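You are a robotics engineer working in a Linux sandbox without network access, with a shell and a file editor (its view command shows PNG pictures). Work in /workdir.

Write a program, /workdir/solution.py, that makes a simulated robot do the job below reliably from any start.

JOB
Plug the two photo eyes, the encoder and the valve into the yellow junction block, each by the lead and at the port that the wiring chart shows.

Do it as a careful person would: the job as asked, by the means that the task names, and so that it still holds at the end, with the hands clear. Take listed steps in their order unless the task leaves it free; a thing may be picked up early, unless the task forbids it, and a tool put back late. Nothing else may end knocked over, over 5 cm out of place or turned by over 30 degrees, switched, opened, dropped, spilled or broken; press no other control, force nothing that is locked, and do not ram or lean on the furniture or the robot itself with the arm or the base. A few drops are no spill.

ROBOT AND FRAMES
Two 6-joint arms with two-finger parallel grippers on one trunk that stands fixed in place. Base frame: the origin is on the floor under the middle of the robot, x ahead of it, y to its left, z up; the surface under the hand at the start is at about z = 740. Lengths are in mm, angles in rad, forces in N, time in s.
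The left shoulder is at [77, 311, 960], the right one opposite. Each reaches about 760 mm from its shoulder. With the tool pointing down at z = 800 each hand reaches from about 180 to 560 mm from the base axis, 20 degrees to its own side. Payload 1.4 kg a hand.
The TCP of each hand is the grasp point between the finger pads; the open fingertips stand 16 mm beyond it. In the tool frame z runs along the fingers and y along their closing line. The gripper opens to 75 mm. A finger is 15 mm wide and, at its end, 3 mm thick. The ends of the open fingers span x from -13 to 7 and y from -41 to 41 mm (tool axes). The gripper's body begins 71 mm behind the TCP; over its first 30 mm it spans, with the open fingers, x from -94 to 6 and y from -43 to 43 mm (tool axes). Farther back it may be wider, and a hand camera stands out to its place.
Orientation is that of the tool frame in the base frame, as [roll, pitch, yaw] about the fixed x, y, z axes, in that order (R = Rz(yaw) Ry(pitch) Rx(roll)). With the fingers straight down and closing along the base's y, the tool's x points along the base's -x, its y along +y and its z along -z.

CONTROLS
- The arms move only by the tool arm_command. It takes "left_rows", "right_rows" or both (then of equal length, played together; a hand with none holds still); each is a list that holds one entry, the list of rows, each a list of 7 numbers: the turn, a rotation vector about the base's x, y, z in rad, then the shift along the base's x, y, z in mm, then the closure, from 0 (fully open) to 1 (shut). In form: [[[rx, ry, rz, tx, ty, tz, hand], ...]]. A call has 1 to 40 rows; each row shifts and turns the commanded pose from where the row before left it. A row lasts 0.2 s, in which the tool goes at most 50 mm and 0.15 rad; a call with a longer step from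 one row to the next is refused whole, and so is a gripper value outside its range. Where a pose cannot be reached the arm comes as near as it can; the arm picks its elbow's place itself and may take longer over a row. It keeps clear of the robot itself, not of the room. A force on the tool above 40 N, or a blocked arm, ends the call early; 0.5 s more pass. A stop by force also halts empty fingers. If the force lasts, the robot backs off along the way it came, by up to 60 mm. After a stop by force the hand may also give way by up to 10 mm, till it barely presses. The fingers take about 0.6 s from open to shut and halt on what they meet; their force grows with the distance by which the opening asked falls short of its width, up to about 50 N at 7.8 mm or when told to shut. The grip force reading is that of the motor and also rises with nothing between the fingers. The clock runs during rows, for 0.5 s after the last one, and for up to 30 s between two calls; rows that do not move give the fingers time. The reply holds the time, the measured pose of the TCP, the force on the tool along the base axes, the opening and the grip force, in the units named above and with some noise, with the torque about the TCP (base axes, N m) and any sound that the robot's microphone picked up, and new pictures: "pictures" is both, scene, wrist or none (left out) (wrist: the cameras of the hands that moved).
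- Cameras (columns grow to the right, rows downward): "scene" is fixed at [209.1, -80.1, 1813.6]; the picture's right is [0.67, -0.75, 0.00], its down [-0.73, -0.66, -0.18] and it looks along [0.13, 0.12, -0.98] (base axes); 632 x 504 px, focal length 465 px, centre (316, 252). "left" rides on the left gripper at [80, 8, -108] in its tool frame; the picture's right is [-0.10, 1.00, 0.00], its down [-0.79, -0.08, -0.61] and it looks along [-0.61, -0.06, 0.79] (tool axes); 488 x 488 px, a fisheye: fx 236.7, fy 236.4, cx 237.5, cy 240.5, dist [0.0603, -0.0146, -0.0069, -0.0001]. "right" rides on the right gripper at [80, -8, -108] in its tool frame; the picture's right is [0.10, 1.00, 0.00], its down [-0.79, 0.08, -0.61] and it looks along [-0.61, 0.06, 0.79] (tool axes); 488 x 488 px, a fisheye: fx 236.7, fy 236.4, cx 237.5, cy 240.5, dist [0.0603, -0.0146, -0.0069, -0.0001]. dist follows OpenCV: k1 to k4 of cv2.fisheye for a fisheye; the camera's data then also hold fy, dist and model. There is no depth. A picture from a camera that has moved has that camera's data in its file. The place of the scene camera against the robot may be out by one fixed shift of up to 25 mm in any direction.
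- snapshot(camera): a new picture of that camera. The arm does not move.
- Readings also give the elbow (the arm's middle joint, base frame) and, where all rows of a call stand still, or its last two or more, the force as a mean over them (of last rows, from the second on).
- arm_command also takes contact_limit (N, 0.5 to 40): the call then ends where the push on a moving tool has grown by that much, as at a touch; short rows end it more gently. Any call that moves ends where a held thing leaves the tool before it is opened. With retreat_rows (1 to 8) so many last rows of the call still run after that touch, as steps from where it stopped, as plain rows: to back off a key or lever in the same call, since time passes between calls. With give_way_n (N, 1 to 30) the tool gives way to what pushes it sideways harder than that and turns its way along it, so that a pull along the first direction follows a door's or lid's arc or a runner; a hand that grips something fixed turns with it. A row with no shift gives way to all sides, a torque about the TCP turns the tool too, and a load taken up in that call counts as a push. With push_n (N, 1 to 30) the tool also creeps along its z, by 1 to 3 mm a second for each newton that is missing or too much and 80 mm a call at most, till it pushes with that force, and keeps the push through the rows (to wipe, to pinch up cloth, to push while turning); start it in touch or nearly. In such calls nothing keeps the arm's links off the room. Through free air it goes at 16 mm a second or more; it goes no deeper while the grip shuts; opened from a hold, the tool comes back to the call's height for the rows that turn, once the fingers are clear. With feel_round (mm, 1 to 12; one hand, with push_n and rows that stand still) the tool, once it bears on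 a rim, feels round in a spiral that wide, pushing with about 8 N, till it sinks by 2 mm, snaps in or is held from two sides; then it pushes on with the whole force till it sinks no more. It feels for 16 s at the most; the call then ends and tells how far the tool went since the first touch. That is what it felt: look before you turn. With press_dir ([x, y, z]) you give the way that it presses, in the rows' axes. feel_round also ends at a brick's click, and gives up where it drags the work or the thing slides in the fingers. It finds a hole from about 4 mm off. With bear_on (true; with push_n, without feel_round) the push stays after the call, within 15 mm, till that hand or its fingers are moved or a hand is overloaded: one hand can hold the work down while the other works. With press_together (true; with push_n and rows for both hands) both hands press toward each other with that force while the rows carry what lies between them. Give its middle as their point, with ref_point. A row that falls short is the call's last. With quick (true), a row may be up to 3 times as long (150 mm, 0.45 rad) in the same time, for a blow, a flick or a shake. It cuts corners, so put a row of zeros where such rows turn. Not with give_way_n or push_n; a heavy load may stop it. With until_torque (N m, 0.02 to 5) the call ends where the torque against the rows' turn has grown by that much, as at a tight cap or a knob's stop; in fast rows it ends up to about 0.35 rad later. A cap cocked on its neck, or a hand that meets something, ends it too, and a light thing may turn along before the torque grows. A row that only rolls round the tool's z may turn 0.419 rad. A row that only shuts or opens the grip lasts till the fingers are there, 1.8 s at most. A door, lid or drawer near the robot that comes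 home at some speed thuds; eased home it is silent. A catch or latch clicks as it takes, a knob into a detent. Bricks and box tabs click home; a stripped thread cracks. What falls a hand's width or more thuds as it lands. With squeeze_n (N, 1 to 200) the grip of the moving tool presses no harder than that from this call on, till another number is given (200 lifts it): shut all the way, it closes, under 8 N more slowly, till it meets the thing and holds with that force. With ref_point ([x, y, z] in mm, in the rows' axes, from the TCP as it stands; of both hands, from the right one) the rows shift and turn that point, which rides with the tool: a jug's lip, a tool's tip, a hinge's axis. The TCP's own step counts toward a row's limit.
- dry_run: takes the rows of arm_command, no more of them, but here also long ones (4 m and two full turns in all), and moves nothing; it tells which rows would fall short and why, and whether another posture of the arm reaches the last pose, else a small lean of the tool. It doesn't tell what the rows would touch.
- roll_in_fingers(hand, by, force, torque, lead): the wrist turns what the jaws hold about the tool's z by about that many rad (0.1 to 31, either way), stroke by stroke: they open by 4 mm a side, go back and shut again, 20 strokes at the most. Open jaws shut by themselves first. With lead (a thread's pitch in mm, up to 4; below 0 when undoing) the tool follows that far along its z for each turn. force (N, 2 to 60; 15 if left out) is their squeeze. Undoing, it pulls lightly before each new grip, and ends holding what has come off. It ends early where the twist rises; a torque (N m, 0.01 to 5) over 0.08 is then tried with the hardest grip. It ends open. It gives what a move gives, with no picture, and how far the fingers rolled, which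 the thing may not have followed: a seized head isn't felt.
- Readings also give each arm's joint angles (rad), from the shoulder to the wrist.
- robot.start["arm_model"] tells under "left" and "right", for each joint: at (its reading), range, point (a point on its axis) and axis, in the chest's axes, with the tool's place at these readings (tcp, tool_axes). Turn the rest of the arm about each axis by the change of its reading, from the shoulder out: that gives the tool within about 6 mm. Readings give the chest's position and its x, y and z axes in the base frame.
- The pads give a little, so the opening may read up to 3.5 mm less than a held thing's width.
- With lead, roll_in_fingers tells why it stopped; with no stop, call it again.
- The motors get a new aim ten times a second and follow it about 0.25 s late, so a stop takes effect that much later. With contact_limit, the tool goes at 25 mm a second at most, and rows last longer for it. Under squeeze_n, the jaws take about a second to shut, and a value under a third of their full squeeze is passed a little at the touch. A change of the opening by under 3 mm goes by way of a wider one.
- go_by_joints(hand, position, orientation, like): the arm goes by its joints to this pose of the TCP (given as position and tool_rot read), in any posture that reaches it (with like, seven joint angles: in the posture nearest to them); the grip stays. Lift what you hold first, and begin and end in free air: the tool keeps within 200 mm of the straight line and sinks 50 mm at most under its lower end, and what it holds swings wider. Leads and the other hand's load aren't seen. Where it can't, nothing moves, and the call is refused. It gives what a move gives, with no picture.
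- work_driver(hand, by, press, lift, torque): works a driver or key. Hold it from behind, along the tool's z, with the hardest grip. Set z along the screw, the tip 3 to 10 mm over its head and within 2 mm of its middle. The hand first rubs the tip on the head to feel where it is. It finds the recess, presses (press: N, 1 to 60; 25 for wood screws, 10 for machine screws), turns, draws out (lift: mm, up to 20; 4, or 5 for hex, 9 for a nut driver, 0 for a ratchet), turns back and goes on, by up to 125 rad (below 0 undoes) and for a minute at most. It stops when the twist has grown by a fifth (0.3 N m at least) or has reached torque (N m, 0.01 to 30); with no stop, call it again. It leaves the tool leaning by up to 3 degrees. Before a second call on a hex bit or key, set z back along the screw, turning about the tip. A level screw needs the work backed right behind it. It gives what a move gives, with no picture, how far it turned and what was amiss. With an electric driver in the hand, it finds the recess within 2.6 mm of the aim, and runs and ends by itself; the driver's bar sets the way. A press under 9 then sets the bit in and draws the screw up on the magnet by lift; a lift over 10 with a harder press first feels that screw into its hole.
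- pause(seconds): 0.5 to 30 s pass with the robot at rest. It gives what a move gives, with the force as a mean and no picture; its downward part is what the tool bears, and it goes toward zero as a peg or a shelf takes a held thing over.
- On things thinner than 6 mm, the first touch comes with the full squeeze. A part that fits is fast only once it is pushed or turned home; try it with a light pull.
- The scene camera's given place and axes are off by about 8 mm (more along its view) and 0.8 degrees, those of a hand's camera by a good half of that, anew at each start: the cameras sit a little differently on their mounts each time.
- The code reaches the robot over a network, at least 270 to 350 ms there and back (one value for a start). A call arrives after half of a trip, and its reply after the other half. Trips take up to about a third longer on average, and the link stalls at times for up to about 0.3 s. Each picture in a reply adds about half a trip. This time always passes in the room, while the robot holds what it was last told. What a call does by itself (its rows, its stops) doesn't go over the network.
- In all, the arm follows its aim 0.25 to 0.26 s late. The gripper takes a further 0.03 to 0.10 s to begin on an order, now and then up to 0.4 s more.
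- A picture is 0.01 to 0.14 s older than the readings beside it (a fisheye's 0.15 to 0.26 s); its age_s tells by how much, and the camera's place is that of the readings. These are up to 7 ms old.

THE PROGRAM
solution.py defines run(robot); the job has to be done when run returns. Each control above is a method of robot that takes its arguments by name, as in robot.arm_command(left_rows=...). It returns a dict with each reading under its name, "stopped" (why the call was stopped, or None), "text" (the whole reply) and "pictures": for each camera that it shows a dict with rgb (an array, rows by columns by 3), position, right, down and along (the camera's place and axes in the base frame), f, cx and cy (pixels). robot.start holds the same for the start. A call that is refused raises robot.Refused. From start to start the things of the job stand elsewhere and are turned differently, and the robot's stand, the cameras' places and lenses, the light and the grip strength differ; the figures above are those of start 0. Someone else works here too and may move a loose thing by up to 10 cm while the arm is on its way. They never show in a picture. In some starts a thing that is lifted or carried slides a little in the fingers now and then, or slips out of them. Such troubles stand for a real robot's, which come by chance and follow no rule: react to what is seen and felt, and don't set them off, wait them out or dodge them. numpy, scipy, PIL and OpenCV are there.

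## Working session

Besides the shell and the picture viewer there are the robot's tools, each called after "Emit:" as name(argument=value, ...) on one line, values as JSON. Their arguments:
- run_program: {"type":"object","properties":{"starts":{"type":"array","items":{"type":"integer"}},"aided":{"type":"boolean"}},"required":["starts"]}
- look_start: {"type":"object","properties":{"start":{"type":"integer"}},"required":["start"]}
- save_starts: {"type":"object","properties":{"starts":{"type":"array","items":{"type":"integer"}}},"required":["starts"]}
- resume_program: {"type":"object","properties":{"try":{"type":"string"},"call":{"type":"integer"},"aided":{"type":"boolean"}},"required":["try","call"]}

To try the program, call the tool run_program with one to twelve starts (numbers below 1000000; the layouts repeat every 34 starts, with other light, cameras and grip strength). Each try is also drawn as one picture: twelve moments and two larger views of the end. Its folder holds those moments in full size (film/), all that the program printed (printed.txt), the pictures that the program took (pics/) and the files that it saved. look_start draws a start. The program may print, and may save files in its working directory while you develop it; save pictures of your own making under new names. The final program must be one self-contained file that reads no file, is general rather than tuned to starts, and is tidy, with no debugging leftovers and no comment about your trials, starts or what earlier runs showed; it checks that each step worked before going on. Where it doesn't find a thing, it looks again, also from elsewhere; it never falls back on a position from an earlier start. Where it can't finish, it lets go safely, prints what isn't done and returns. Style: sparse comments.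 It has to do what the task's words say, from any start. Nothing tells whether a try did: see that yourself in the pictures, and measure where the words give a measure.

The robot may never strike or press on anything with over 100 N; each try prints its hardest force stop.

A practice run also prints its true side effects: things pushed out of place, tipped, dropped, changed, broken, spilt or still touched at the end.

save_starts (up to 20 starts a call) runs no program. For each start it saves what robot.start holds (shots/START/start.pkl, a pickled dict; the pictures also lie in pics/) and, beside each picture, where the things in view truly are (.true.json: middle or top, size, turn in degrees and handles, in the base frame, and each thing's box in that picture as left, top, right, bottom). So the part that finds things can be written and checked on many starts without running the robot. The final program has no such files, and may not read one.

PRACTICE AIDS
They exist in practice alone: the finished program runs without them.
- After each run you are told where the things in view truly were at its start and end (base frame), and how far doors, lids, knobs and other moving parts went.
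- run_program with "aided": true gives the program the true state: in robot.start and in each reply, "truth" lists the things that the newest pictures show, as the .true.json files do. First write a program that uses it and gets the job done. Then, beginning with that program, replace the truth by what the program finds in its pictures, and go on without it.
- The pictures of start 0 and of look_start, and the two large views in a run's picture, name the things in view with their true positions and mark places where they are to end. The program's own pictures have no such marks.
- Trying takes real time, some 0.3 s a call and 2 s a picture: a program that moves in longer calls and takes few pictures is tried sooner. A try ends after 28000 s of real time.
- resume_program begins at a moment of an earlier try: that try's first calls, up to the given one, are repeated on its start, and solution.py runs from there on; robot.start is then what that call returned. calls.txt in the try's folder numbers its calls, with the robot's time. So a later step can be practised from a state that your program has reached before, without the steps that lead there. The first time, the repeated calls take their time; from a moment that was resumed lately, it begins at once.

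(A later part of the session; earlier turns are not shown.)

```bash
cd /workdir; cat src/f_kin.py src/g_arm.py src/h_plan.py
```

```text
class Chain:
    """Kinematics of one arm."""

    def __init__(self, start, side):
        model = start['arm_model'][side]
        axes, origin = np.array(start['chest axes'], float), np.array(start['chest position'], float)
        self.real = np.flatnonzero(norm(np.array(model['axis'], float)) > .5)
        self.home = np.array(model['at'])[self.real]
        self.low, self.high = np.array(model['range'])[self.real].T + [[.1], [-.1]]
        self.low[2], self.high[3] = max(self.low[2], .55), min(self.high[3], 1.42)
        self.points = np.array(model['point'])[self.real] @ axes + origin
        self.axes = unit(np.array(model['axis'])[self.real] @ axes)
        self.tcp = np.array(model['tcp']) @ axes + origin
        self.tool = Rotation.from_matrix((np.array(model['tool_axes']) @ axes).T).as_matrix()
        self.datum = self.solve(np.array([400, 300 if side == 'left' else -300, 850.]), pitched(0, 0))[0]

    def corrected(self, offsets, R, origin):
        """This chain in the frame that has axes R and this origin, with offsets added to its joint readings.
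        The readings of the TCP's place are taken to be right in the datum posture."""
        chain = copy.copy(self)
        origin = origin + self.forward(self.datum + offsets)[0] - self.forward(self.datum)[0]
        chain.home, chain.axes, chain.tool = self.home - offsets, self.axes @ R, R.T @ self.tool
        chain.points, chain.tcp = (self.points - origin) @ R, (self.tcp - origin) @ R
        return chain

    def margin(self, q):
        return np.minimum((q - self.low) * [1, 1, .5, 1, 1, 1], self.high - q).min(-1)

    def forward(self, q):
        """TCP, tool axes, Jacobian and joint places, for any number of postures."""
        q = np.asarray(q, float)
        angle = (q - self.home)[..., None, None]
        cross = np.cross(np.eye(3), self.axes[:, None])
        turns = np.eye(3) + np.sin(angle) * cross + (1 - np.cos(angle)) * (cross @ cross)
        R, t = np.broadcast_to(np.eye(3), q.shape[:-1] + (3, 3)), 0
        axes, joints = [], []
        for k, point in enumerate(self.points):
            axes.append(R @ self.axes[k])
            joints.append(R @ point + t)
            R = R @ turns[..., k, :, :]
            t = joints[-1] - R @ point
        p, axes, joints = R @ self.tcp + t, np.stack(axes, -2), np.stack(joints, -2)
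        J = np.concatenate([np.cross(axes, p[..., None, :] - joints), axes], -1).swapaxes(-1, -2)
        return p, R @ self.tool, J, joints

    def solve(self, p, R, seed=None, rounds=40, weight=(1, 1, 1, 200, 200, 200), slack=0):
        """Postures for any number of poses, and whether each is within easy reach."""
        q = np.broadcast_to(self.home if seed is None else seed, np.shape(p)[:-1] + (6,))
        low, high = self.low - slack, self.high + slack
        for _ in range(rounds):
            at, axes, J, _ = self.forward(q)
            off = rotvec((R @ axes.swapaxes(-1, -2)).reshape(-1, 3, 3)).reshape(at.shape)
            error = np.concatenate([p - at, off], -1) * weight
            if norm(error).max(initial=0) < .02:
                break
            Jt = J.swapaxes(-1, -2) * weight
            pull = (Jt @ error[..., None])[..., 0]
            Jt = Jt * np.where(pull > 0, q < high, q > low)[..., None]
            step = np.linalg.solve(Jt @ Jt.swapaxes(-1, -2) + 100 * np.eye(6), Jt @ error[..., None])[..., 0]
            q = np.clip(q + step * np.minimum(1, .4 / (np.abs(step).max(-1, keepdims=True) + 1e-9)), low, high)
        return q, norm(error) < 1

    def nearest(self, p, R, seed):
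        """Postures that come as near to the poses as the joints allow. Height counts most, the tool's axes least."""
        return self.solve(p, R, self.solve(p, R, seed)[0], 30, (1, 1, 4, 90, 90, 90), .05)[0]


STIFFNESS = np.array([250, 250, 300, 11, 11, 11]) * 1e3  # of the joints, N mm / rad
SLOP = np.array([.012, .012, .012, .04, .03, .03])  # usual errors of the joint readings
STAND = [((-300, -217, 0), (161, 217, 853))]  # the robot's own, in the base frame


def hand_balls(width):
    """Balls that fill the hand: x, y, z in the tool frame and radius. The first two are the fingertips."""
    finger = [(0, 2, 11, 5), (-2, 3.5, -2, 6), (-16, 3.5, -4, 5), (-2, 7, -22, 8), (-30, 7, -22, 7), (-8, 12, -50, 12), (-48, 12, -50, 12)]
    fingers = [(x, side * (y + width / 2), z, r) for x, y, z, r in finger for side in (1, -1)]
    body = [(x, y, z, 10) for x in (-84, -44, -4) for y in (-33, 0, 33) for z in (-81, -115, -150)]
    return np.array(fingers + body + [(84, 0, -114, 22), (40, 0, -115, 18), (-44, 0, -190, 45)])


def box_distance(P, boxes):
    """Distance of points from the nearest box (lowest and highest corner); negative within it."""
    low, high = np.swapaxes(boxes, 0, 1)
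    beyond = np.maximum(low - P[..., None, :], P[..., None, :] - high)
    return (norm(np.maximum(beyond, 0)) + np.minimum(beyond.max(-1), 0)).min(-1)


def place_balls(p, R, width):
    balls = hand_balls(width)
    return p[..., None, :] + balls[:, :3] @ R.swapaxes(-1, -2), balls[:, 3]


class Arm:
    """One arm. Its poses are in the plate's frame, as far as that is known, and its postures are joint readings.
    These lead to the pose by the chain 'true'; the links themselves, whose limits hold too, follow the chain 'body'."""

    def __init__(self, robot, side, origin):
        self.robot, self.side, self.sign = robot, side, 1 if side == 'left' else -1
        self.reply, self.heard, self.short, self.width = robot.start, '', False, 75
        self.chain = Chain(robot.start, side)
        self.true = self.body = self.chain.corrected(0, np.eye(3), origin)
        self.eye = Camera(robot.start['pictures'][side]).within(*self.reading[::-1])
        self.rest = self.chain.solve(np.array([260, 462. * self.sign, 975]), pitched(0, 0))[0]
        self.sightings = []

    def read(self, name):
        return self.reply[f'{self.side}_{name}']

    @property
    def reading(self):
        return np.array(self.read('position')), Rotation.from_euler('xyz', self.read('tool_rot')).as_matrix()

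    @property
    def q(self):
        q = np.array(self.read('joint angles'))[self.chain.real]
        (p, R), (at, axes, J, _) = self.reading, self.chain.forward(q)
        weight = np.array([1, 1, 1, 200, 200, 200.])
        return q + np.linalg.lstsq(J * weight[:, None], np.r_[p - at, rotvec(R @ axes.T)] * weight, 1e-2)[0]

    @property
    def pose(self):
        return self.true.forward(self.q)[:2]

    def solve(self, p, R, seed=None, rounds=40):
        """Postures for the poses, and how far each stays from the joints' limits; negative where it is out of reach."""
        q, ok = self.true.solve(p, R, seed, rounds)
        links, fine = self.body.solve(p, R, q, 12)
        return q, np.where(ok & fine, np.minimum(self.true.margin(q), self.body.margin(links)), -1)

    def nearest(self, p, R, seed=None):
        links = self.body.nearest(p, R, seed)
        return self.true.nearest(*self.body.forward(links)[:2], links)

    def send(self, steps, **options):
        rows = [[*map(float, step), 1 - self.width / 75] for step in steps]
        for k in range(0, len(rows), 40):
            try:
                self.reply = self.robot.arm_command(**{self.side + '_rows': [rows[k:k + 40]]}, **options)
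            except self.robot.Refused as refusal:
                raise Trouble(f'the {self.side} arm refused: {refusal}') from refusal
            count_call(self)  # dev
            self.heard += ' '.join(line for line in self.reply['text'].splitlines() if line.startswith('heard'))
            log_heard(self)  # dev
            self.short = 'out of reach' in self.reply['text']
            if self.reply['stopped']:
                raise Trouble(f'the {self.side} arm {self.reply["stopped"].split(" (the")[0]}')

    def grip(self, width):
        self.width = width
        self.send(np.zeros((3, 6)))

    def play(self, path, speed=45, start=None):
        """Moves through the postures, counted from the given one or from where the arm stands."""
        path = np.vstack([self.q if start is None else start, *path])
        fine = np.vstack([np.linspace(a, b, 20, endpoint=False) for a, b in zip(path, path[1:])] + [path[-1]])
        p, R = self.chain.forward(fine)[:2]
        cost = np.max([norm(np.diff(p, axis=0)) / speed, norm(rotvec(R[1:] @ R[:-1].swapaxes(1, 2))) / .003 / speed,
                       np.abs(np.diff(fine, axis=0)).max(1) / .13], 0)
        total = np.r_[0, np.cumsum(cost + 1e-9)]
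        at = np.linspace(0, total[-1], int(total[-1]) + 2)
        p, R = self.chain.forward(np.stack([np.interp(at, total, joint) for joint in fine.T], -1))[:2]
        self.send(np.c_[rotvec(R[1:] @ R[:-1].swapaxes(1, 2)), np.diff(p, axis=0)], **({'contact_limit': 25} if speed < 5 else {}))

    def line(self, p, R, speed=20, via=()):
        at, axes = self.pose
        points = np.array([at, *via, p])
        total = np.r_[0, np.cumsum(norm(np.diff(points, axis=0)) + 1e-9)]
        share = np.linspace(0, 1, 2 + int(total[-1] / 25))[1:]
        points = np.stack([np.interp(share * total[-1], total, values) for values in points.T], -1)
        self.play(self.nearest(points, turn(share[:, None] * rotvec(R @ axes.T)) @ axes, self.q), speed)

    def shift(self, by, speed=20):
        p, R = self.pose
        self.line(p + by, R, speed)

    def travel(self, goal, room, speed=45):
        try:
            self.fly(goal, room, speed)
        except Trouble as trouble:
            if 'blocked' not in str(trouble) or norm(self.read('force')) > 12:
                raise
            self.fly(goal, room, speed / 2)

    def fly(self, goal, room, speed):
        """Goes to a posture over whatever stands between."""
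        ends = np.array([self.q, goal])
        p, R = self.true.forward(np.linspace(*ends, 25))[:2]
        level = (p[:, 2] + room.lack(*place_balls(p, R, self.width))).max()
        p, R, rise = p[[0, -1]], R[[0, -1]], np.maximum(level - p[[0, -1], 2], 0)
        self.play(self.nearest(p + rise[:, None] * Z, R, ends), speed)
        if rise[1] > 0 or self.short:
            self.play([goal], speed)

    def elbow_room(self, q):
        """How far the hand stays from the robot's stand."""
        centres, radii = place_balls(*self.chain.forward(q)[:2], 0)
        return (box_distance(centres, STAND) - radii).min(-1)

    def loaded(self, q, force):
        """The posture to ask for so that the soft arm stands at q and presses with this force."""
        return q + force @ self.true.forward(q)[2][..., :3, :] / STIFFNESS

    def look(self):
        self.send(np.zeros((1, 6)), pictures='wrist')
        return self.camera()

    def camera(self):
        cam = Camera(self.reply['pictures'][self.side]).at(self.eye.R, self.eye.t)
        cam.hidden = hand_mask(cam, max(self.read('grip_width'), 0))
        p, R = self.pose
        return cam.at(R @ self.eye.R, p + R @ self.eye.t)

    def tool(self, cam):
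        """The pose of the tool that carries this camera."""
        R = cam.R @ self.eye.R.T
        return cam.t - R @ self.eye.t, R


def calibrate(arms, guess):
    """Fits the plate's place and turn and the joints' offsets to all sightings of the plate."""
    def chains(x):
        return [arm.chain.corrected(offsets, turn(Z * x[3]), x[:3]) for arm, offsets in zip(arms, x[4:].reshape(2, 6))]

    def misfit(x):
        parts = [[(x[2] - BENCH_Z) / 2], x[4:] / np.tile(SLOP, 2)]
        for arm, chain in zip(arms, chains(x)):
            if arm.sightings:
                q, p, R = map(np.array, zip(*arm.sightings))
                at, axes = chain.forward(q)[:2]
                parts += [(at - p).ravel() / 2, rotvec(axes @ R.swapaxes(1, 2)).ravel() / .01]
        return np.concatenate(parts)

    x = least_squares(misfit, guess, loss='soft_l1', f_scale=2, x_scale=np.r_[np.ones(3), np.full(13, .003)], max_nfev=12).x
    for arm, chain in zip(arms, chains(x)):
        arm.true, arm.body = chain, arm.chain.corrected(0, turn(Z * x[3]), x[:3])
    return x


PAD = np.array([-2., 0, 9])  # where a held plug's axis crosses the pads
SLANT = 63  # degrees between the fingers and a plug that is to go into a socket
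SLANTS = [SLANT, 75, 88, 102, 115]
LENGTH = 518  # of a lead, between the centres of its plugs
BENCH_END = 600  # from the plate's middle
SEAT = 15  # height of a seated plug's centre over its socket
Rest = namedtuple('Rest', 'centre tip lean')


class Grasp(namedtuple('Grasp', 'arm slant flip lean neck skew cost', defaults=[0, 0, 0])):
    def pose(self, plug):
        return grasp_pose(plug.centre, plug.tip, *self[1:6])


def grasp_pose(centre, tip, slant, flip, lean, neck=0, skew=0):
    """TCP, tool axes and the way out for holding a lying plug by its body or its neck. The fingers stand at slant
    to the plug, with the camera on the tip's side if flip is 1. The hand leans about the plug's axis and is
    skewed about the vertical, so that shutting it turns the plug."""
    slant, flip, lean, neck, skew = (np.asarray(v)[..., None] for v in (np.radians(slant), flip, np.radians(lean), neck, np.radians(skew)))
    hold = centre - np.where(neck, 27, 4.5) * tip
    tip = tip * np.cos(skew) + np.cross(Z, tip) * np.sin(skew)
    side = unit(np.cross(Z, tip))
    down = np.cross(side, tip) * np.cos(lean) + side * np.sin(lean)
    x, z = np.sin(slant) * flip * tip - np.cos(slant) * down, np.cos(slant) * flip * tip + np.sin(slant) * down
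    R = np.stack([x, np.cross(z, x), z], -1)
    reach = (((FINGER - PAD) @ R.swapaxes(-1, -2)) * down[..., None, :]).sum(-1).max(-1, keepdims=True)
    depth = (6.7 - np.where(neck, 4.5, 8) * np.abs(np.sin(lean))) / np.cos(lean)
    return hold - R @ PAD + (depth - reach) * down, R, unit(R @ unit([82, 0, -117]) - down)


def combine(*values):
    return [grid.ravel() for grid in np.meshgrid(*values, indexing='ij')]


def depth(ends, y):
    """How far back a lead with these ends lies at this y."""
    one, other = sorted(ends, key=lambda centre: centre[1])
    return np.interp(y, (one[1], other[1]), (one[0], other[0]))


class Room:
    """What the hands must keep clear of."""

    def __init__(self):
        self.leads, self.foot, self.seated = [], None, {}

    @property
    def solids(self):
        return PLATE + [part for name, colour in self.seated.items() for part in plug_model(colour, SOCKETS[name] + SEAT * Z)[2:]]

    def stalks(self):
        """Each seated plug with the stiff part of its cable, as a box."""
        return [(SOCKETS[name] - [9, 9, 0], SOCKETS[name] + [9, 9, 60]) for name in self.seated]

    def chart(self):
        foot = [] if self.foot is None else np.linspace(*self.foot, 6)
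        return [(np.minimum(a, b) + .58 * low * X, np.maximum(a, b) + (195, 0, high))
                for a, b in zip(foot, foot[1:]) for low, high in ((0, 50), (50, 130), (130, 265))]

    def fixtures(self):
        parts = [(part.lo, part.hi) for part in PLATE if part.hi[2] - part.lo[2] > 5]
        return parts + [((-64, -359, 0), (64, 359, 10))] + self.stalks() + self.chart()

    def arches(self):
        """The boxes within which cables arch from their seated plugs."""
        boxes = []
        for lead in self.leads:
            ys = [SOCKETS[name][1] for name in (lead.device, lead.port) if name in self.seated]
            if len(ys) == 2:
                boxes.append(((0, min(ys) - 25, -200), (210, max(ys) + 25, 210)))
            elif ys:
                ys.append(ys[0] + 150 * lead.side)
                boxes.append(((0, min(ys) - 10, -200), (65, max(ys) + 10, 145)))
        return boxes

    def pins(self, ends):
        """Whether a lead with these ends runs through a corner of the chart."""
        one, other = sorted(centre[1] for centre in ends)
        log('pins', [round(depth(ends, y) - x) for x, y, _ in self.foot if one + 60 < y < other - 60])  # dev
        return any(one + 60 < y < other - 60 and depth(ends, y) > x for x, y, _ in self.foot)

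    def lack(self, centres, radii):
        """By how much these balls would have to rise to pass over all that stands below them."""
        low, high = np.swapaxes(self.fixtures() + self.arches(), 0, 1)
        beside = np.maximum(low - centres[..., None, :], centres[..., None, :] - high)[..., :2].max(-1)
        ground = np.where(beside < radii[:, None] + 15, high[:, 2], 10).max(-1)
        return (ground + 35 + radii - centres[..., 2]).max(-1)

    def clearance(self, p, R, width):
        centres, radii = place_balls(p, R, width)
        gaps = box_distance(centres, self.fixtures()) - radii
        gaps[..., 6:] = np.minimum(gaps, centres[..., 2] - radii)[..., 6:]
        gaps[..., :14] += 9
        return gaps.min(-1)

    def tangle(self, p, R):
        """How deep the hand reaches into the arches."""
        if not self.arches():
            return 0
        centres, radii = place_balls(p, R, 22)
        return np.maximum(radii - box_distance(centres, self.arches()), 0).max(-1)


def stance(room, arm, name, rise=50, back=0):
    """The best way for an arm to hold a plug in a socket, as the pose this far above and behind that, and its cost."""
    azimuths = np.arange(-75, 76, 5.)
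    R = np.array([pitched(azimuth, SLANT) for azimuth in azimuths])
    p = SOCKETS[name] + (SEAT + 4.5) * Z - R @ PAD
    ready = p + rise * Z - back * R[..., 2]
    (low, margin), (high, above) = (arm.solve(at, R) for at in (p, ready))
    pressing = arm.loaded(low, -17 * Z)
    cost = np.abs(azimuths) / 3 + 100 * np.maximum(.25 - np.min([margin, above, arm.true.margin(pressing)], 0), 0)
    cost += 3 * np.maximum(12 - room.clearance(np.array([p, ready]), R, 24).min(0), 0) + 2 * np.maximum(15 - arm.elbow_room([pressing, high]).min(0), 0)
    cost += 1000 * (margin < 0) + 2000 * (above < 0)
    k = cost.argmin()
    log('stance', name, arm.side, azimuths[k], cost[k])  # dev
    return (ready[k], R[k]), cost[k]


def good_stances(room, arms, name):
    options = {arm: stance(room, arm, name) for arm in arms}
    limit = np.clip(min(cost for _, cost in options.values()) + 8, 30, 1000)
    return {arm: pose for arm, (pose, cost) in options.items() if cost < limit}


def lookout(room, arms, name):
    """An arm and its pose for seeing a seated plug from the side."""
    options = {arm: stance(room, arm, name, 25, 38) for arm in arms}
    arm = min(arms, key=lambda arm: options[arm][1] + 10 * (arm.sign * SOCKETS[name][1] < 0))
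    return (arm, *options[arm][0])


def grasp_costs(room, arm, centre, tip, slant, flip, lean, neck=0, skew=0):
    p, R, out = grasp_pose(centre, tip, slant, flip, lean, neck, skew)
    cost = np.where(neck, 35 + np.abs(lean) / 2, np.abs(lean) + 4 * np.maximum(np.abs(lean) - 22, 0)) + np.abs(skew) / 2
    clearance = room.clearance(p, R, 22)
    cost = cost + 4 * np.maximum(14 - clearance, 0) + 30 * np.maximum(7 - clearance, 0) + room.tangle(p, R)
    go = np.flatnonzero(cost < 250)
    q, margin = arm.solve(p[go], R[go], rounds=25)
    go, q, margin = go[margin >= 0], q[margin >= 0], margin[margin >= 0]
    ok = (arm.solve(p[go] + 40 * out[go], R[go], q, 8)[1] >= 0) & (arm.elbow_room(q) > 10)
    extra = np.full(len(cost), np.inf)
    extra[go[ok]] = 100 * np.maximum(.1 - margin[ok], 0)
    return cost + extra


def best_grasps(room, arms, plug, slants, flips, necks, skews):
    """The grasps of a plug, each with its best lean, best first."""
    found, leans = [], np.arange(-60, 61, 5.)
    slant, flip, neck, skew, lean = combine(slants, flips, necks, skews, leans)
    end_on = (flip < 0) * (10 * neck + np.maximum(slant - 90, 0) * (.4 + 5 * neck))
    awkward = np.abs(slant - 80) / 10 * (1 + 2 * neck) + end_on
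    for arm in arms:
        cost = grasp_costs(room, arm, plug.centre, plug.tip, slant, flip, lean, neck, skew) + awkward
        best = cost.reshape(-1, len(leans)).argmin(1) + np.arange(0, len(cost), len(leans))
        found += [Grasp(arm, slant[k], flip[k], lean[k], neck[k], skew[k], cost[k]) for k in best if np.isfinite(cost[k])]
    return sorted(found, key=lambda grasp: grasp.cost)


def clutter(cams, colours, centres, tips):
    """What share of the bench around each lying plug these leads cover."""
    spots = np.array(patch(range(-50, 31, 8), range(-18, 19, 2)))
    P = centres[:, None] + spots[:, :1] * tips[:, None] + spots[:, 1:2] * np.cross(Z, tips)[:, None]
    P[..., 2] = 2
    values = np.array([np.max([sample(tone(cam, colour), cam.project(P)) for colour in colours], 0) for cam in cams])
    return (np.nan_to_num(np.fmin.reduce(values)) > .3).mean(1)


def resting_places(plug, cams, colours, socket, anchor):
    """Places where the plug could be laid without pushing its lead off the bench: centres, tips and costs."""
    x, y, bearing = combine([90, 105, 120, 140, 165], np.arange(-500, 501, 40), np.arange(45, 121, 15.))
    centres = np.tile(np.c_[x, y, np.full(len(x), 7.)], (2, 1))
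    tips = heading(np.r_[bearing, -bearing])
    tail = (plug.centre - 300 * plug.tip if anchor is None else anchor) * [1, 1, 0]
    swing, twist = (np.degrees(np.arccos(np.clip((tips * way).sum(1), -1, 1))) for way in (unit(centres - tail), plug.tip))
    span = norm(centres - tail)
    cost = swing / 5 + twist / 10 + norm(centres - plug.centre) / 25 + 200 * clutter(cams, colours, centres, tips)
    cost += np.maximum(250 - span, 0) / 5 + np.maximum(span - (320 if anchor is None else 380), 0) / 4
    if anchor is None:
        cost += np.maximum(np.abs(centres[:, 1] - socket[1]) - 130, 0) / 8
        cost[LENGTH - centres[:, 1] * np.sign(tips[:, 1]) > BENCH_END - 20] = np.inf
    return centres, tips, cost


def cheapest(options):
    cost, grasp, rest = min(options, key=lambda option: option[0], default=(np.inf, None, None))
    log('plan', cost, grasp and grasp.arm.side, grasp and np.array(grasp[1:]), rest and np.r_[rest.centre[:2], np.degrees(np.arctan2(rest.tip[1], rest.tip[0])), rest.lean])  # dev
    if not np.isfinite(cost):
        raise Trouble('the plug is out of reach')
    return grasp, rest


def carries(room, arms, plug, rests, costs, bias):
    """Ways to take a plug and lay it down at one of the rests, whose costs depend on the grasp."""
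    for grasp in best_grasps(room, arms, plug, SLANTS, [1, -1], [0, 1], [0])[:16]:
        totals = costs(grasp)
        best = np.argsort(totals)[:60]
        centres, tips, leans = (values[best] for values in rests)
        totals = totals[best] + grasp_costs(room, grasp.arm, centres, tips, grasp.slant, grasp.flip, leans) / 2
        k = totals.argmin()
        yield totals[k] / 2 + grasp.cost * .7 + 5 + bias(grasp), grasp, Rest(centres[k], tips[k], leans[k])


def plan_slide(room, arms, plug, end, side, bias):
    """A grasp of the plug, and how to set it down at that end, pointing to that side."""
    bearing, leans = combine([85, 95, 105, 115], np.arange(-40, 41, 10))
    rests = Rest(np.tile(end, (len(leans), 1)), heading(bearing * side), leans)
    return cheapest(carries(room, arms, plug, rests, lambda _: np.abs(bearing - 92), bias))


def sweep(leading, trailing, start, side):
    """A way for a lead's leading plug that lifts the cable off the bench, draws the trailing plug straight to the
    start of its lane, and lays the cable down along the lane."""
    way, bend = unit((leading - trailing) * [1, 1, 0]), start - 50 * side * Y
    pull = np.clip(np.degrees(np.arctan2(trailing[0] - bend[0], max((bend - trailing)[1] * side, 100))), -15, 45)
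    pivots = np.repeat([leading - LENGTH * way, bend], [4, 6], axis=0) * [1, 1, 0]
    bearings = np.r_[np.linspace(np.degrees(np.arcsin(-way[0])), pull, 4), np.linspace(pull, 0, 3), np.zeros(3)]
    rises = np.radians([12, 25, 38, 52, 52, 52, 50, 38, 25, 12])[:, None]
    return pivots + (LENGTH - 15) * (np.cos(rises) * heading(side * (90 + bearings)) + np.sin(rises) * Z)


def plan_pick(room, arms, inserting, plug, resting, bias):
    """A grasp of the plug and, unless it will do for the socket, where to set the plug down."""
    def costs(grasp):
        if turns_in_hand(grasp, inserting):
            return place + ready[grasp.arm]
        return place + np.min([again, *(v + 30 for v in ready.values())], 0) + 30 + 100 * (norm(centres - plug.centre) < 50)

    options = [(grasp.cost + bias(grasp), grasp, None) for grasp in best_grasps(room, inserting, plug, [SLANT], [1], [0], [-20, -10, 0, 10, 20])]
    if min([option[0] for option in options], default=np.inf) > 25:
        centres, tips, place = resting()
        k, leans = combine(np.argsort(place)[:120], np.arange(-20, 21, 10))
        centres, tips, place = centres[k], tips[k], place[k]
        ready = {arm: 1.5 * grasp_costs(room, arm, centres, tips, SLANT, 1, leans) for arm in inserting}
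        again = np.min([grasp_costs(room, arm, centres, tips, 100, 1, leans) for arm in inserting], 0) + 45
        options += carries(room, arms, plug, Rest(centres, tips, leans), costs, bias)
    return cheapest(options)


def turns_in_hand(grasp, inserting):
    """Whether a plug fetched with this grasp can go on to its socket without being let go."""
    return grasp.arm in inserting and grasp.flip > 0 and not grasp.neck
```

```bash
cd /workdir; cat src/e_see.py src/e_spot.py src/e_wiring.py; cat dev/devlog.py; cat dev/x_c1.py
```

```text
# Outline of a finger as its camera sees it; tool axes, y counted outward from the inner face.
FINGER = np.array([(6, 6.9, -6), (6, 3.1, 15.5), (6, 2.5, 16.2), (6, .9, 16.2), (5, .3, 16.2), (-5.8, .1, 14.1), (-24.7, .7, -6)])


def finger_outline(width):
    points = np.vstack([np.linspace(a, b, 3 + int(norm(b - a) / 2)) for a, b in zip(FINGER, FINGER[1:])]) + Y * width / 2
    along = np.repeat(np.diff(FINGER, axis=0), 3 + (norm(np.diff(FINGER, axis=0)) / 2).astype(int), axis=0)
    return np.vstack([points, points * [1, -1, 1]]), unit(np.vstack([along, along * [-1, 1, -1]]))


def locate_camera(cam, pictures, width):
    """Where the camera sits in the tool frame, from the dark fingers in pictures with different backgrounds."""
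    bright = np.max([features(rgb)[..., 0] for rgb in pictures], 0)
    points, along = finger_outline(width)
    tangent = unit(cam.project(points + .1 * along) - cam.project(points))
    outward = tangent[:, ::-1] * [-1, 1]
    grid = np.stack(np.meshgrid(*[np.arange(-9, 10)] * 3), -1).reshape(-1, 3)
    shift = np.zeros(3)
    for step, reach in ((1.8, 2), (.3, 1), (.1, 1)):
        uv = cam.project(points - (shift + step * grid)[:, None])
        contrast = np.tanh((sample(bright, uv + reach * outward) - sample(bright, uv - reach * outward)) / .5).mean(1)
        shift = shift + step * grid[contrast.argmax()]
    return cam.t + shift, contrast.max()


def hand_mask(cam, width):
    """The pixels that the hand hides from its camera, which is given in the tool frame."""
    finger = np.vstack([FINGER, [(6, 0, -62), (6, 24, -62), (-30, 24, -62), (-60, 0, -62)]]) + Y * width / 2
    body = [(x, y * max(50, width / 2 + 26), z) for x in (-40, 8) for y in (-1, 1) for z in (-60, -100, -190)]
    mask = np.zeros(cam.rgb.shape[:2], np.uint8)
    for part in (finger, finger * [1, -1, 1], body):
        cv2.fillConvexPoly(mask, cv2.convexHull(cam.project(part).round().astype(np.int32)), 1)
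    return cv2.dilate(mask, np.ones((3, 3), np.uint8))


def spot_bar(cam, height, lengths, widths):
    """Rough x, y, z and turn of the ground under the nearest yellow bar of this size; None if there is none."""
    f = cv2.GaussianBlur(features(cam.rgb), (0, 0), 1)
    count, labels = cv2.connectedComponents(((f[..., 1] < -.55) & (f[..., 2] > .2)).astype(np.uint8))
    found = []
    for k in range(1, count):
        uv = np.argwhere(labels == k)[:, ::-1]
        if len(uv) < 300 or (cam.ray(uv)[:, 2] > -.2).any():
            continue
        P = cam.at_height(uv, height) * [1, 1, 0]
        along = np.linalg.eigh(np.cov(P.T))[1][:, 2]
        along *= np.sign(along[1])
        R = np.c_[np.cross(along, Z), along, Z]
        low, high = np.percentile(P @ R, (1, 99), axis=0)
        if lengths[0] < (high - low)[1] < lengths[1] and widths[0] < (high - low)[0] < widths[1]:
            found.append(np.r_[R @ (low + high) / 2, np.arctan2(-along[0], along[1])])
    return min(found, key=lambda place: place[0], default=None)


def register(cam, solids, doubt):
    """Corrects a camera that is given in the plate's frame, and tells what share of the plate's edges fit."""
    def outline(c):
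        return Outline(c, solids, BENCH, c.hidden)

    first = outline(cam)
    if len(first.P) < 150:
        return cam, 0.
    pivot = np.median(first.P, 0)
    spread = doubt * np.array([10, 10, 8, .04, .04, .04])
    if doubt > .3:
        cam = search(cam, first, pivot, spread)
    return refine(cam, outline, pivot, spread)[:2]


def plug_axes(tip, side):
    """Axes of a plug's model: z toward the cable, y toward the given side."""
    x = unit(np.cross(tip, side))
    return np.stack([x, np.cross(x, tip), -tip], -1)


def plug_corners(plug, cable=0):
    return plug.centre + corners((-9, -9, -27), (9, 9, 27 + cable)) @ plug_axes(plug.tip, Y + .01 * X).T


def fit_outline(cam, colour, guess, side, spread):
    """The plug whose outline fits best near a guess. The spread holds shifts and turns in the plug's axes."""
    solids, spread = plug_model(colour), np.array(spread)
    seen = cam.within(plug_axes(guess.tip, side), guess.centre)
    outline = Outline(seen, solids)
    if len(outline.P) < 30:
        return guess._replace(score=0)
    seen, share, _ = refine(search(seen, outline, np.zeros(3), spread), lambda c: Outline(c, solids), np.zeros(3), spread, (2, 1.5))
    axes = cam.R @ seen.R.T
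    return Plug(cam.t - axes @ seen.t, -axes[:, 2], share)


def fit_held(cam, colour, guess):
    """The plug between the fingers, for a camera given in the tool frame."""
    firm = fit_outline(cam, colour, guess, Y, (.5, 1.5, 4, .04, .01, .001))
    if firm.score > .64:
        return firm
    slid = fit_outline(cam, colour, guess, Y, (4, 1.5, 7, .04, .2, .001))
    log('  slid', firm.score, slid.score, (slid.centre - guess.centre) @ plug_axes(guess.tip, Y), np.degrees(np.cross(guess.tip, slid.tip)))  # dev
    return slid if slid.score > firm.score + .08 else firm


def tone(cam, colour):
    """How much each pixel looks like the given lead or like steel, from 0 to 1; NaN where it is hidden."""
    if colour not in cam.tones:
        light, blue, green = np.moveaxis(features(cv2.GaussianBlur(cam.image, (0, 0), .6)), -1, 0)
        pixels = np.stack(np.meshgrid(*map(np.arange, light.shape[::-1])), -1)
        shown = cam.shows(pixels) & (cam.hidden == 0)
        bench = shown & (blue >= np.percentile(blue[shown], 70))
        blue, green = blue - np.median(blue[bench]) + .42, green - np.median(green[bench]) + .03
        warm = np.clip(-blue / .4 - .5, 0, 1)
        plain = np.clip(2 - np.abs(green) / .1, 0, 1) * (1 - warm)
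        grey = np.clip((.38 - blue) / .2, 0, 1)
        if colour == 'black':
            around = cv2.blur(cv2.morphologyEx(cv2.medianBlur(light, 5), cv2.MORPH_CLOSE, np.ones((33, 33))), (21, 21))
            dark = np.minimum(around, np.median(light[bench]) + .25) - light
            value = plain * np.clip(dark / .5 - .3, 0, 1) * np.clip(grey + np.maximum(dark / .4 - 1.4, 0), 0, 1)
        else:
            value = {'steel': plain * grey, 'green': np.clip(green / .45, 0, 1) * (1 - warm), 'purple': np.clip(-green / .42, 0, 1) * (1 - warm),
                     'orange': np.clip((.2 - blue) / 1.2, 0, 1) * np.clip(1.5 - np.abs(green + .1) / .2, 0, 1)}[colour]
        cam.tones[colour] = np.where(shown, value, np.nan).astype(np.float32)
    return cam.tones[colour]


def patch(along, across, radius=0):
    """Spots on a round body: mm along it, across it and from its axis toward the camera."""
    return [(s, t, np.sqrt(max(radius ** 2 - t ** 2, 0))) for s in along for t in across]


# Patches of a plug and beside it, and which must show more of its colour than which.
PATCHES = [patch((-11, -6, -1, 5.5), (-4.8, -2), 6.3), patch((-11, -6, -1, 5.5), (4.8, 2), 6.3),
           patch((-11, -5, 1, 6), (-8.3,)), patch((-11, -5, 1, 6), (8.3,)),
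           patch((2, 5.5), (-3.5, 0, 3.5), 6.3), patch((8.7, 12), (-3.5, 0, 3.5), 6.8), patch((18, 23, 29), (0,), 2.4),
           patch((-15, -20, -25), (0,), 3), patch((-16, -21), (-6.5, 6.5))]
CONTRASTS = np.array([(0, 2), (1, 3), (4, 5), (4, 6), (7, 8)])
SPOTS, NUT = np.vstack(PATCHES), np.array(patch((11, 13.5), (-3, 0, 3), 6.8))
MEMBERS = np.repeat(np.eye(len(PATCHES), dtype=np.float32), [len(p) for p in PATCHES], axis=0)


def stencil(cam, centres, tips):
    """Where plugs are in the picture, and the pixel steps for a mm along them, across them and toward the camera."""
    across = unit(np.cross(tips, centres - cam.t))
    steps = 5 * np.stack([tips, across, np.cross(tips, across)], -2)
    centres = centres[..., None, :]
    return cam.project(centres), (cam.project(centres + steps) - cam.project(centres - steps)) / 10


def likeness(cams, colour, centres, tips):
    """How well plugs at these centres with these tip directions fit the pictures, up to about 1."""
    total, weights = 0, 0
    for cam in cams:
        uv, steps = stencil(cam, centres, tips)
        values, steel = (sample(tone(cam, name), uv + spots @ steps) for name, spots in ((colour, SPOTS), ('steel', NUT)))
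        seen = np.isfinite(values) @ MEMBERS
        means = np.nan_to_num(values) @ MEMBERS / (seen + 1e-6)
        known = (seen[:, CONTRASTS] > 0).all(-1)
        contrast = np.where(known, means[:, CONTRASTS[:, 0]] - means[:, CONTRASTS[:, 1]], .3)
        weight = known[:, 2] * known.mean(1) * np.minimum(norm(steps[:, 0]), 1.5)
        nut = np.minimum(.4 + np.nan_to_num(steel, nan=.5).mean(1), 1)
        worst = np.minimum(contrast[:, :2].mean(1), contrast[:, 2:].min(1))
        total, weights = total + weight * nut * (contrast.mean(1) + worst) / 2, weights + weight
    return total / np.maximum(weights, .3)


def cover(cam, colour, plug, back):
    """What share of a plug another lead hides, about this far behind its centre."""
    uv, steps = stencil(cam, plug.centre, plug.tip)
    uv = uv + patch(np.linspace(-9, 9, 13) - back, np.linspace(-4, 4, 7), 6.3) @ steps
    return max((np.nan_to_num(sample(tone(cam, other), uv)) > .5).mean() for other in COLOURS if other != colour)


def fit_plug(cams, colour, centre, tip, spread, axes=np.eye(3)):
    """The best fitting plug near a guess. The spread holds three shifts and three turns in the given axes."""
    spread = np.array(spread, float) + 1e-6

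    def plugs(x):
        return centre + x[:, :3] @ axes.T, unit(tip + np.cross(x[:, 3:] @ axes.T, tip))

    def score(x, _):
        return likeness(cams, colour, *plugs(x)) - .004 * ((x / spread) ** 2).sum(1)

    centres, tips = plugs(climb(score, spread, 700)[None])
    return Plug(centres[0], tips[0], likeness(cams, colour, centres, tips)[0])


def scan(cam, colour, places):
    """The plugs that one picture shows lying at any of these places, best first."""
    value = tone(cam, colour)
    known = np.isfinite(value).astype(np.float32)
    size = 237 / np.median(norm(places - cam.t))
    near, wide = (cv2.GaussianBlur(np.nan_to_num(value), (0, 0), s * size) / (cv2.GaussianBlur(known, (0, 0), s * size) + 1e-3) for s in (3, 10))
    bulge = sample((near - wide) * known, cam.project(places))
    places = places[np.argsort(-bulge)[:min(900, (bulge > .12).sum())]]
    tips = heading(np.arange(0, 360, 15.))
    centres, tips = (places[:, None] + 3 * tips).reshape(-1, 3), np.tile(tips, (len(places), 1))
    scores = likeness([cam], colour, centres, tips)
    found = []
    while len(found) < 4 and scores.max(initial=0) > .27:
        k = scores.argmax()
        found.append(Plug(centres[k], tips[k], scores[k]))
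        scores[norm(centres - centres[k]) < 30] = 0
    return found


def find_plugs(cams, colour, places):
    """The plugs of a lead that the pictures agree on, best first; they may lie higher than the places."""
    found = []
    for cam, guess in sorted(((cam, g) for cam in cams for g in scan(cam, colour, places)), key=lambda g: -g[1].score):
        if any(plug.score > .4 and norm(cam.project(plug.centre) - cam.project(guess.centre)) < 8 for plug in found):
            continue
        plug = fit_plug(cams, colour, guess.centre, guess.tip, (3, 3, 1, 0, 0, .15))
        if plug.score < .45 and len(cams) > 1:
            sight = unit(cam.t - guess.centre)
            side = unit(np.cross(sight, Y + .1 * Z))
            raised = fit_plug(cams, colour, guess.centre + 15 * sight, guess.tip, (2, 2, 30, .3, .3, .1), np.c_[side, np.cross(sight, side), sight])
            plug = raised if raised.score > plug.score + .1 else plug
        x, y, z = np.abs(plug.centre)
        found.append(plug._replace(score=plug.score - .1 * (x < 50) - .15 * (62 < x < 70.5 and y < 359 and z < 10)))
    found.sort(key=lambda plug: -plug.score)
    return [plug for k, plug in enumerate(found) if plug.score > .36 and all(norm(plug.centre - o.centre) > 30 for o in found[:k])]


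# Chart frame: x into its face, y to the left, z up the face from its foot; mm.
CHART_LEAN = turn(Y * np.radians(30))
CHART_PORTS = {port: (0, 137.5 - 55 * k, 117) for k, port in enumerate('ABCDEF')}
CHART_DEVICES = {name: (0, 152 - 101.3 * k, 189) for k, name in enumerate(('near eye', 'far eye', 'encoder', 'valve'))}
CHART = [Box('label', (0, 1), (-210, 210), (0, 303)), Box('yellow', (-.2, 0), (-168, 168), (47, 106)),
         *[Cyl('black', 0, (y, 91), 9, (-.4, -.2)) for _, y, _ in CHART_PORTS.values()]]


def line_colour(cam, place):
    """The colour of the upright line at this place of the chart: '' for bare paper, None where it is not in view."""
    uv = cam.project(np.add(place, [[(0, y, z) for z in (-3, 0, 3)] for y in range(-16, 17, 2)]))
    if not cam.shows(uv).all() or sample(cam.hidden, uv).any():
        return None
    across = features(sample(cam.image, uv).mean(1))
    inks = (across[5:-5] - across[across[:, 0].argmax()]) / SPREAD
    ink = inks[norm(inks).argmax()]
    looks = unit(np.array([np.subtract(LOOKS[colour], LOOKS['label']) for colour in COLOURS]) / SPREAD)
    log('   ink', ink, looks @ unit(ink))  # dev
    return COLOURS[(looks @ ink).argmax()] if norm(ink) > 1.2 else ''


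def read_chart(cam):
    """The leads that the chart asks for and the two ends of its foot; None unless the picture shows all of it."""
    place = spot_bar(cam, 66, (280, 440), (30, 200))
    if place is None:
        return None
    axes = turn(Z * place[3])
    face, share = register(cam.within(axes @ CHART_LEAN, place[:3] - 38 * axes[:, 0]), CHART, 1.5)
    log('chart', place, share)  # dev
    devices, ports = ({name: line_colour(face, at) for name, at in names.items()} for names in (CHART_DEVICES, CHART_PORTS))
    if share < .4 or Counter(devices.values()) != Counter(COLOURS) or Counter(ports.values()) != Counter(COLOURS + ('', '')):
        return None
    leads = [Lead(colour, device, port, np.sign(SOCKETS[device][1])) for device, colour in devices.items() for port in ports if ports[port] == colour]
    return leads, (cam.t + (np.outer([-210, 210], Y) - face.t) @ face.R @ cam.R.T) * [1, 1, 0]


import pickle, time
np.set_printoptions(precision=2, suppress=True, linewidth=250, legacy='1.25')
DEV = dict(cap=900, call=0, n=0, t=0, pic={}, dumps=[], t0=time.time())
def count_call(arm):
    DEV['call'] += 1; DEV['t'] = arm.reply['time_s']
    if DEV['call'] == DEV['cap'] and 'job' in DEV: DEV['job'].setbacks.update(DEV['job'].room.leads * 99); say('CAP')
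    first = arm.reply['text'].split('\n')[0]
    if not first.startswith('time_s'): log('  text:', arm.reply['text'].split('time_s')[0][:300].replace('\n', ' | '))
    extra = [l for l in arm.reply['text'].split('chest axes')[-1].split('\n')[1:] if l and not l.startswith(('truth', 'picture', 'stops so far'))]
    if extra: log('  tail:', ' | '.join(extra)[:300])
    if arm.reply.get('pictures'): DEV['pic'][arm.side] = DEV['call'], DEV['n']; DEV['n'] += 1
def log_heard(arm):
    for l in arm.reply['text'].splitlines():
        if l.startswith('heard') or 'out of reach' in l: log('  !!', l[:160])
def log(*a):
    with open('log.txt', 'a') as f: print('%d %.0f' % (DEV['call'], DEV['t']), *['%.2f' % x if isinstance(x, (float, np.floating)) else x for x in a], file=f)
def say(*a):
    log('###', *a); print(DEV['call'], *a)
def dump(tag, arm, cam, **more):
    more = {k: [tuple(p) for p in v] if k == 'plugs' else tuple(v) if k == 'prior' else v for k, v in more.items()}
    with open('dumps.pkl', 'ab') as f:
        pickle.dump(dict(tag=tag, side=arm.side, call=DEV['pic'][arm.side][0], npic=DEV['pic'][arm.side][1], R=cam.R, t=cam.t, f=cam.f, c=cam.c, k=cam.k, hidden=np.packbits(cam.hidden), q=arm.q, pose=arm.pose,
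                         eye=(arm.eye.R, arm.eye.t), width=arm.read('grip_width'), truth=arm.reply.get('truth'), **more), f)
def truths(job, arm, colour, near=None):
    T = [(np.array(t['centre']), t['tilt']) for t in arm.reply.get('truth') or [] if t['name'] == colour + ' plug']
    T = [((c - job.fit[:3]) @ turn(Z * job.fit[3]), c, tilt) for c, tilt in T]
    if near is not None: return 'T ' + ' '.join('%s %d' % (c, tilt) for p, c, tilt in T if norm(p - near) < 90)
    return 'T ' + ' '.join('%s %d' % (p.round(), tilt) for p, c, tilt in T)



def wire(self):
    room = self.room
    lead = next(l for l in room.leads if l.colour == 'purple')
    ends = self.survey([lead])[lead]
    corner, other = sorted(room.foot, key=lambda c: abs(c[1]))
    out = unit(corner - other); side = np.sign(out[1]); back = np.cross(out, Z) * side
    holder, puller = self.arms if side > 0 else self.arms[::-1]
    front = min(ends, key=lambda c: c @ out)
    plug, _ = self.search('purple', front[1], 240)
    end = np.array([215, -380 * side, 7.])
    plug, grasp, held, rest = self.take('purple', plug, lambda at: plan_slide(room, [puller], at, end, lambda g: 60 * (g.flip < 0) + abs(g.slant - 88)))
    say('picked', DEV['call'])
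    bearing = np.degrees(np.arctan2(back[1], back[0]))
    R = np.array([pitched(bearing, pitch) for pitch in range(45, 75, 5)])
    p = corner - 52 * out + 60 * (Z + .58 * back) - 5 * back - 16 * R[..., 2]
    k = (holder.solve(p, R)[1] >= .03).argmax(); p, R = p[k], R[k]
    holder.width = 70
    holder.travel(holder.solve(p - 110 * R[:, 2], R)[0], room)
    dump('brace', holder, holder.look())
    holder.line(p, R, 10)
    dump('brace', holder, holder.look()); log('brace', holder.pose[0] - p, holder.read('force'), k)
    say('braced')
    pivot = corner - 70 * out; r0 = norm(plug.centre - pivot)
    def pose(al, r, z, lean):
        d = -back * np.cos(np.radians(al)) + out * np.sin(np.radians(al))
        return grasp._replace(lean=-side * lean, skew=0).pose(Plug(pivot + r * d + z * Z, d, 1))[:2]
    way = [pose(-60, r0 - 35, 80, 20), pose(-30, r0 - 35, 95, 35), pose(-5, r0 - 35, 95, 50), pose(ALPHA, r0 - 35, 95, 60)]
    q = puller.q; path = []
    for pp, RR in way:
        q = puller.nearest(pp, RR, q); path.append(q)
    puller.play(path, 25)
    dump('brace', holder, holder.look()); log('swung', puller.pose[0] - way[-1][0], puller.read('force'))
    for r in range(0, 200, 25):
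        pp, RR = pose(ALPHA, r0 + r, 95 + r / 8, 60 - r / 10)
        puller.line(pp, RR, 10)
        f = np.array(puller.read('force'))
        dump('brace', holder, holder.look()); log('pull', r, puller.pose[0] - pp, f, holder.pose[0] - p, holder.read('force'), puller.read('grip_width'))
        if norm(f) > 25:
            break
    say('pulled')
Job.wire = wire
ALPHA = 22
_run = run
def run(robot):
    job = Job(robot); DEV['job'] = job
    job.find_plate(); job.read_wiring()
    try:
        job.wire()
    except Trouble as t:
        say(t)
```

```bash
cd /workdir; ls runs | tail -50
```

```text
025_start39
025_start40
025_start46
025_start57
025_start62
026_start39
027_start12
027_start2
027_start23
027_start25
027_start26
027_start28
027_start3
027_start30
027_start32
027_start4
027_start7
027_start9
028_start12
028_start23
028_start26
029_start12
029_start23
029_start26
030_start1
030_start10
030_start11
030_start13
030_start15
030_start16
030_start18
030_start19
030_start22
030_start5
030_start6
030_start8
031_start16
032_start16
033_start14
033_start17
033_start20
033_start24
033_start27
033_start29
033_start3
033_start30
033_start31
033_start33
033_start4
033_start5
```

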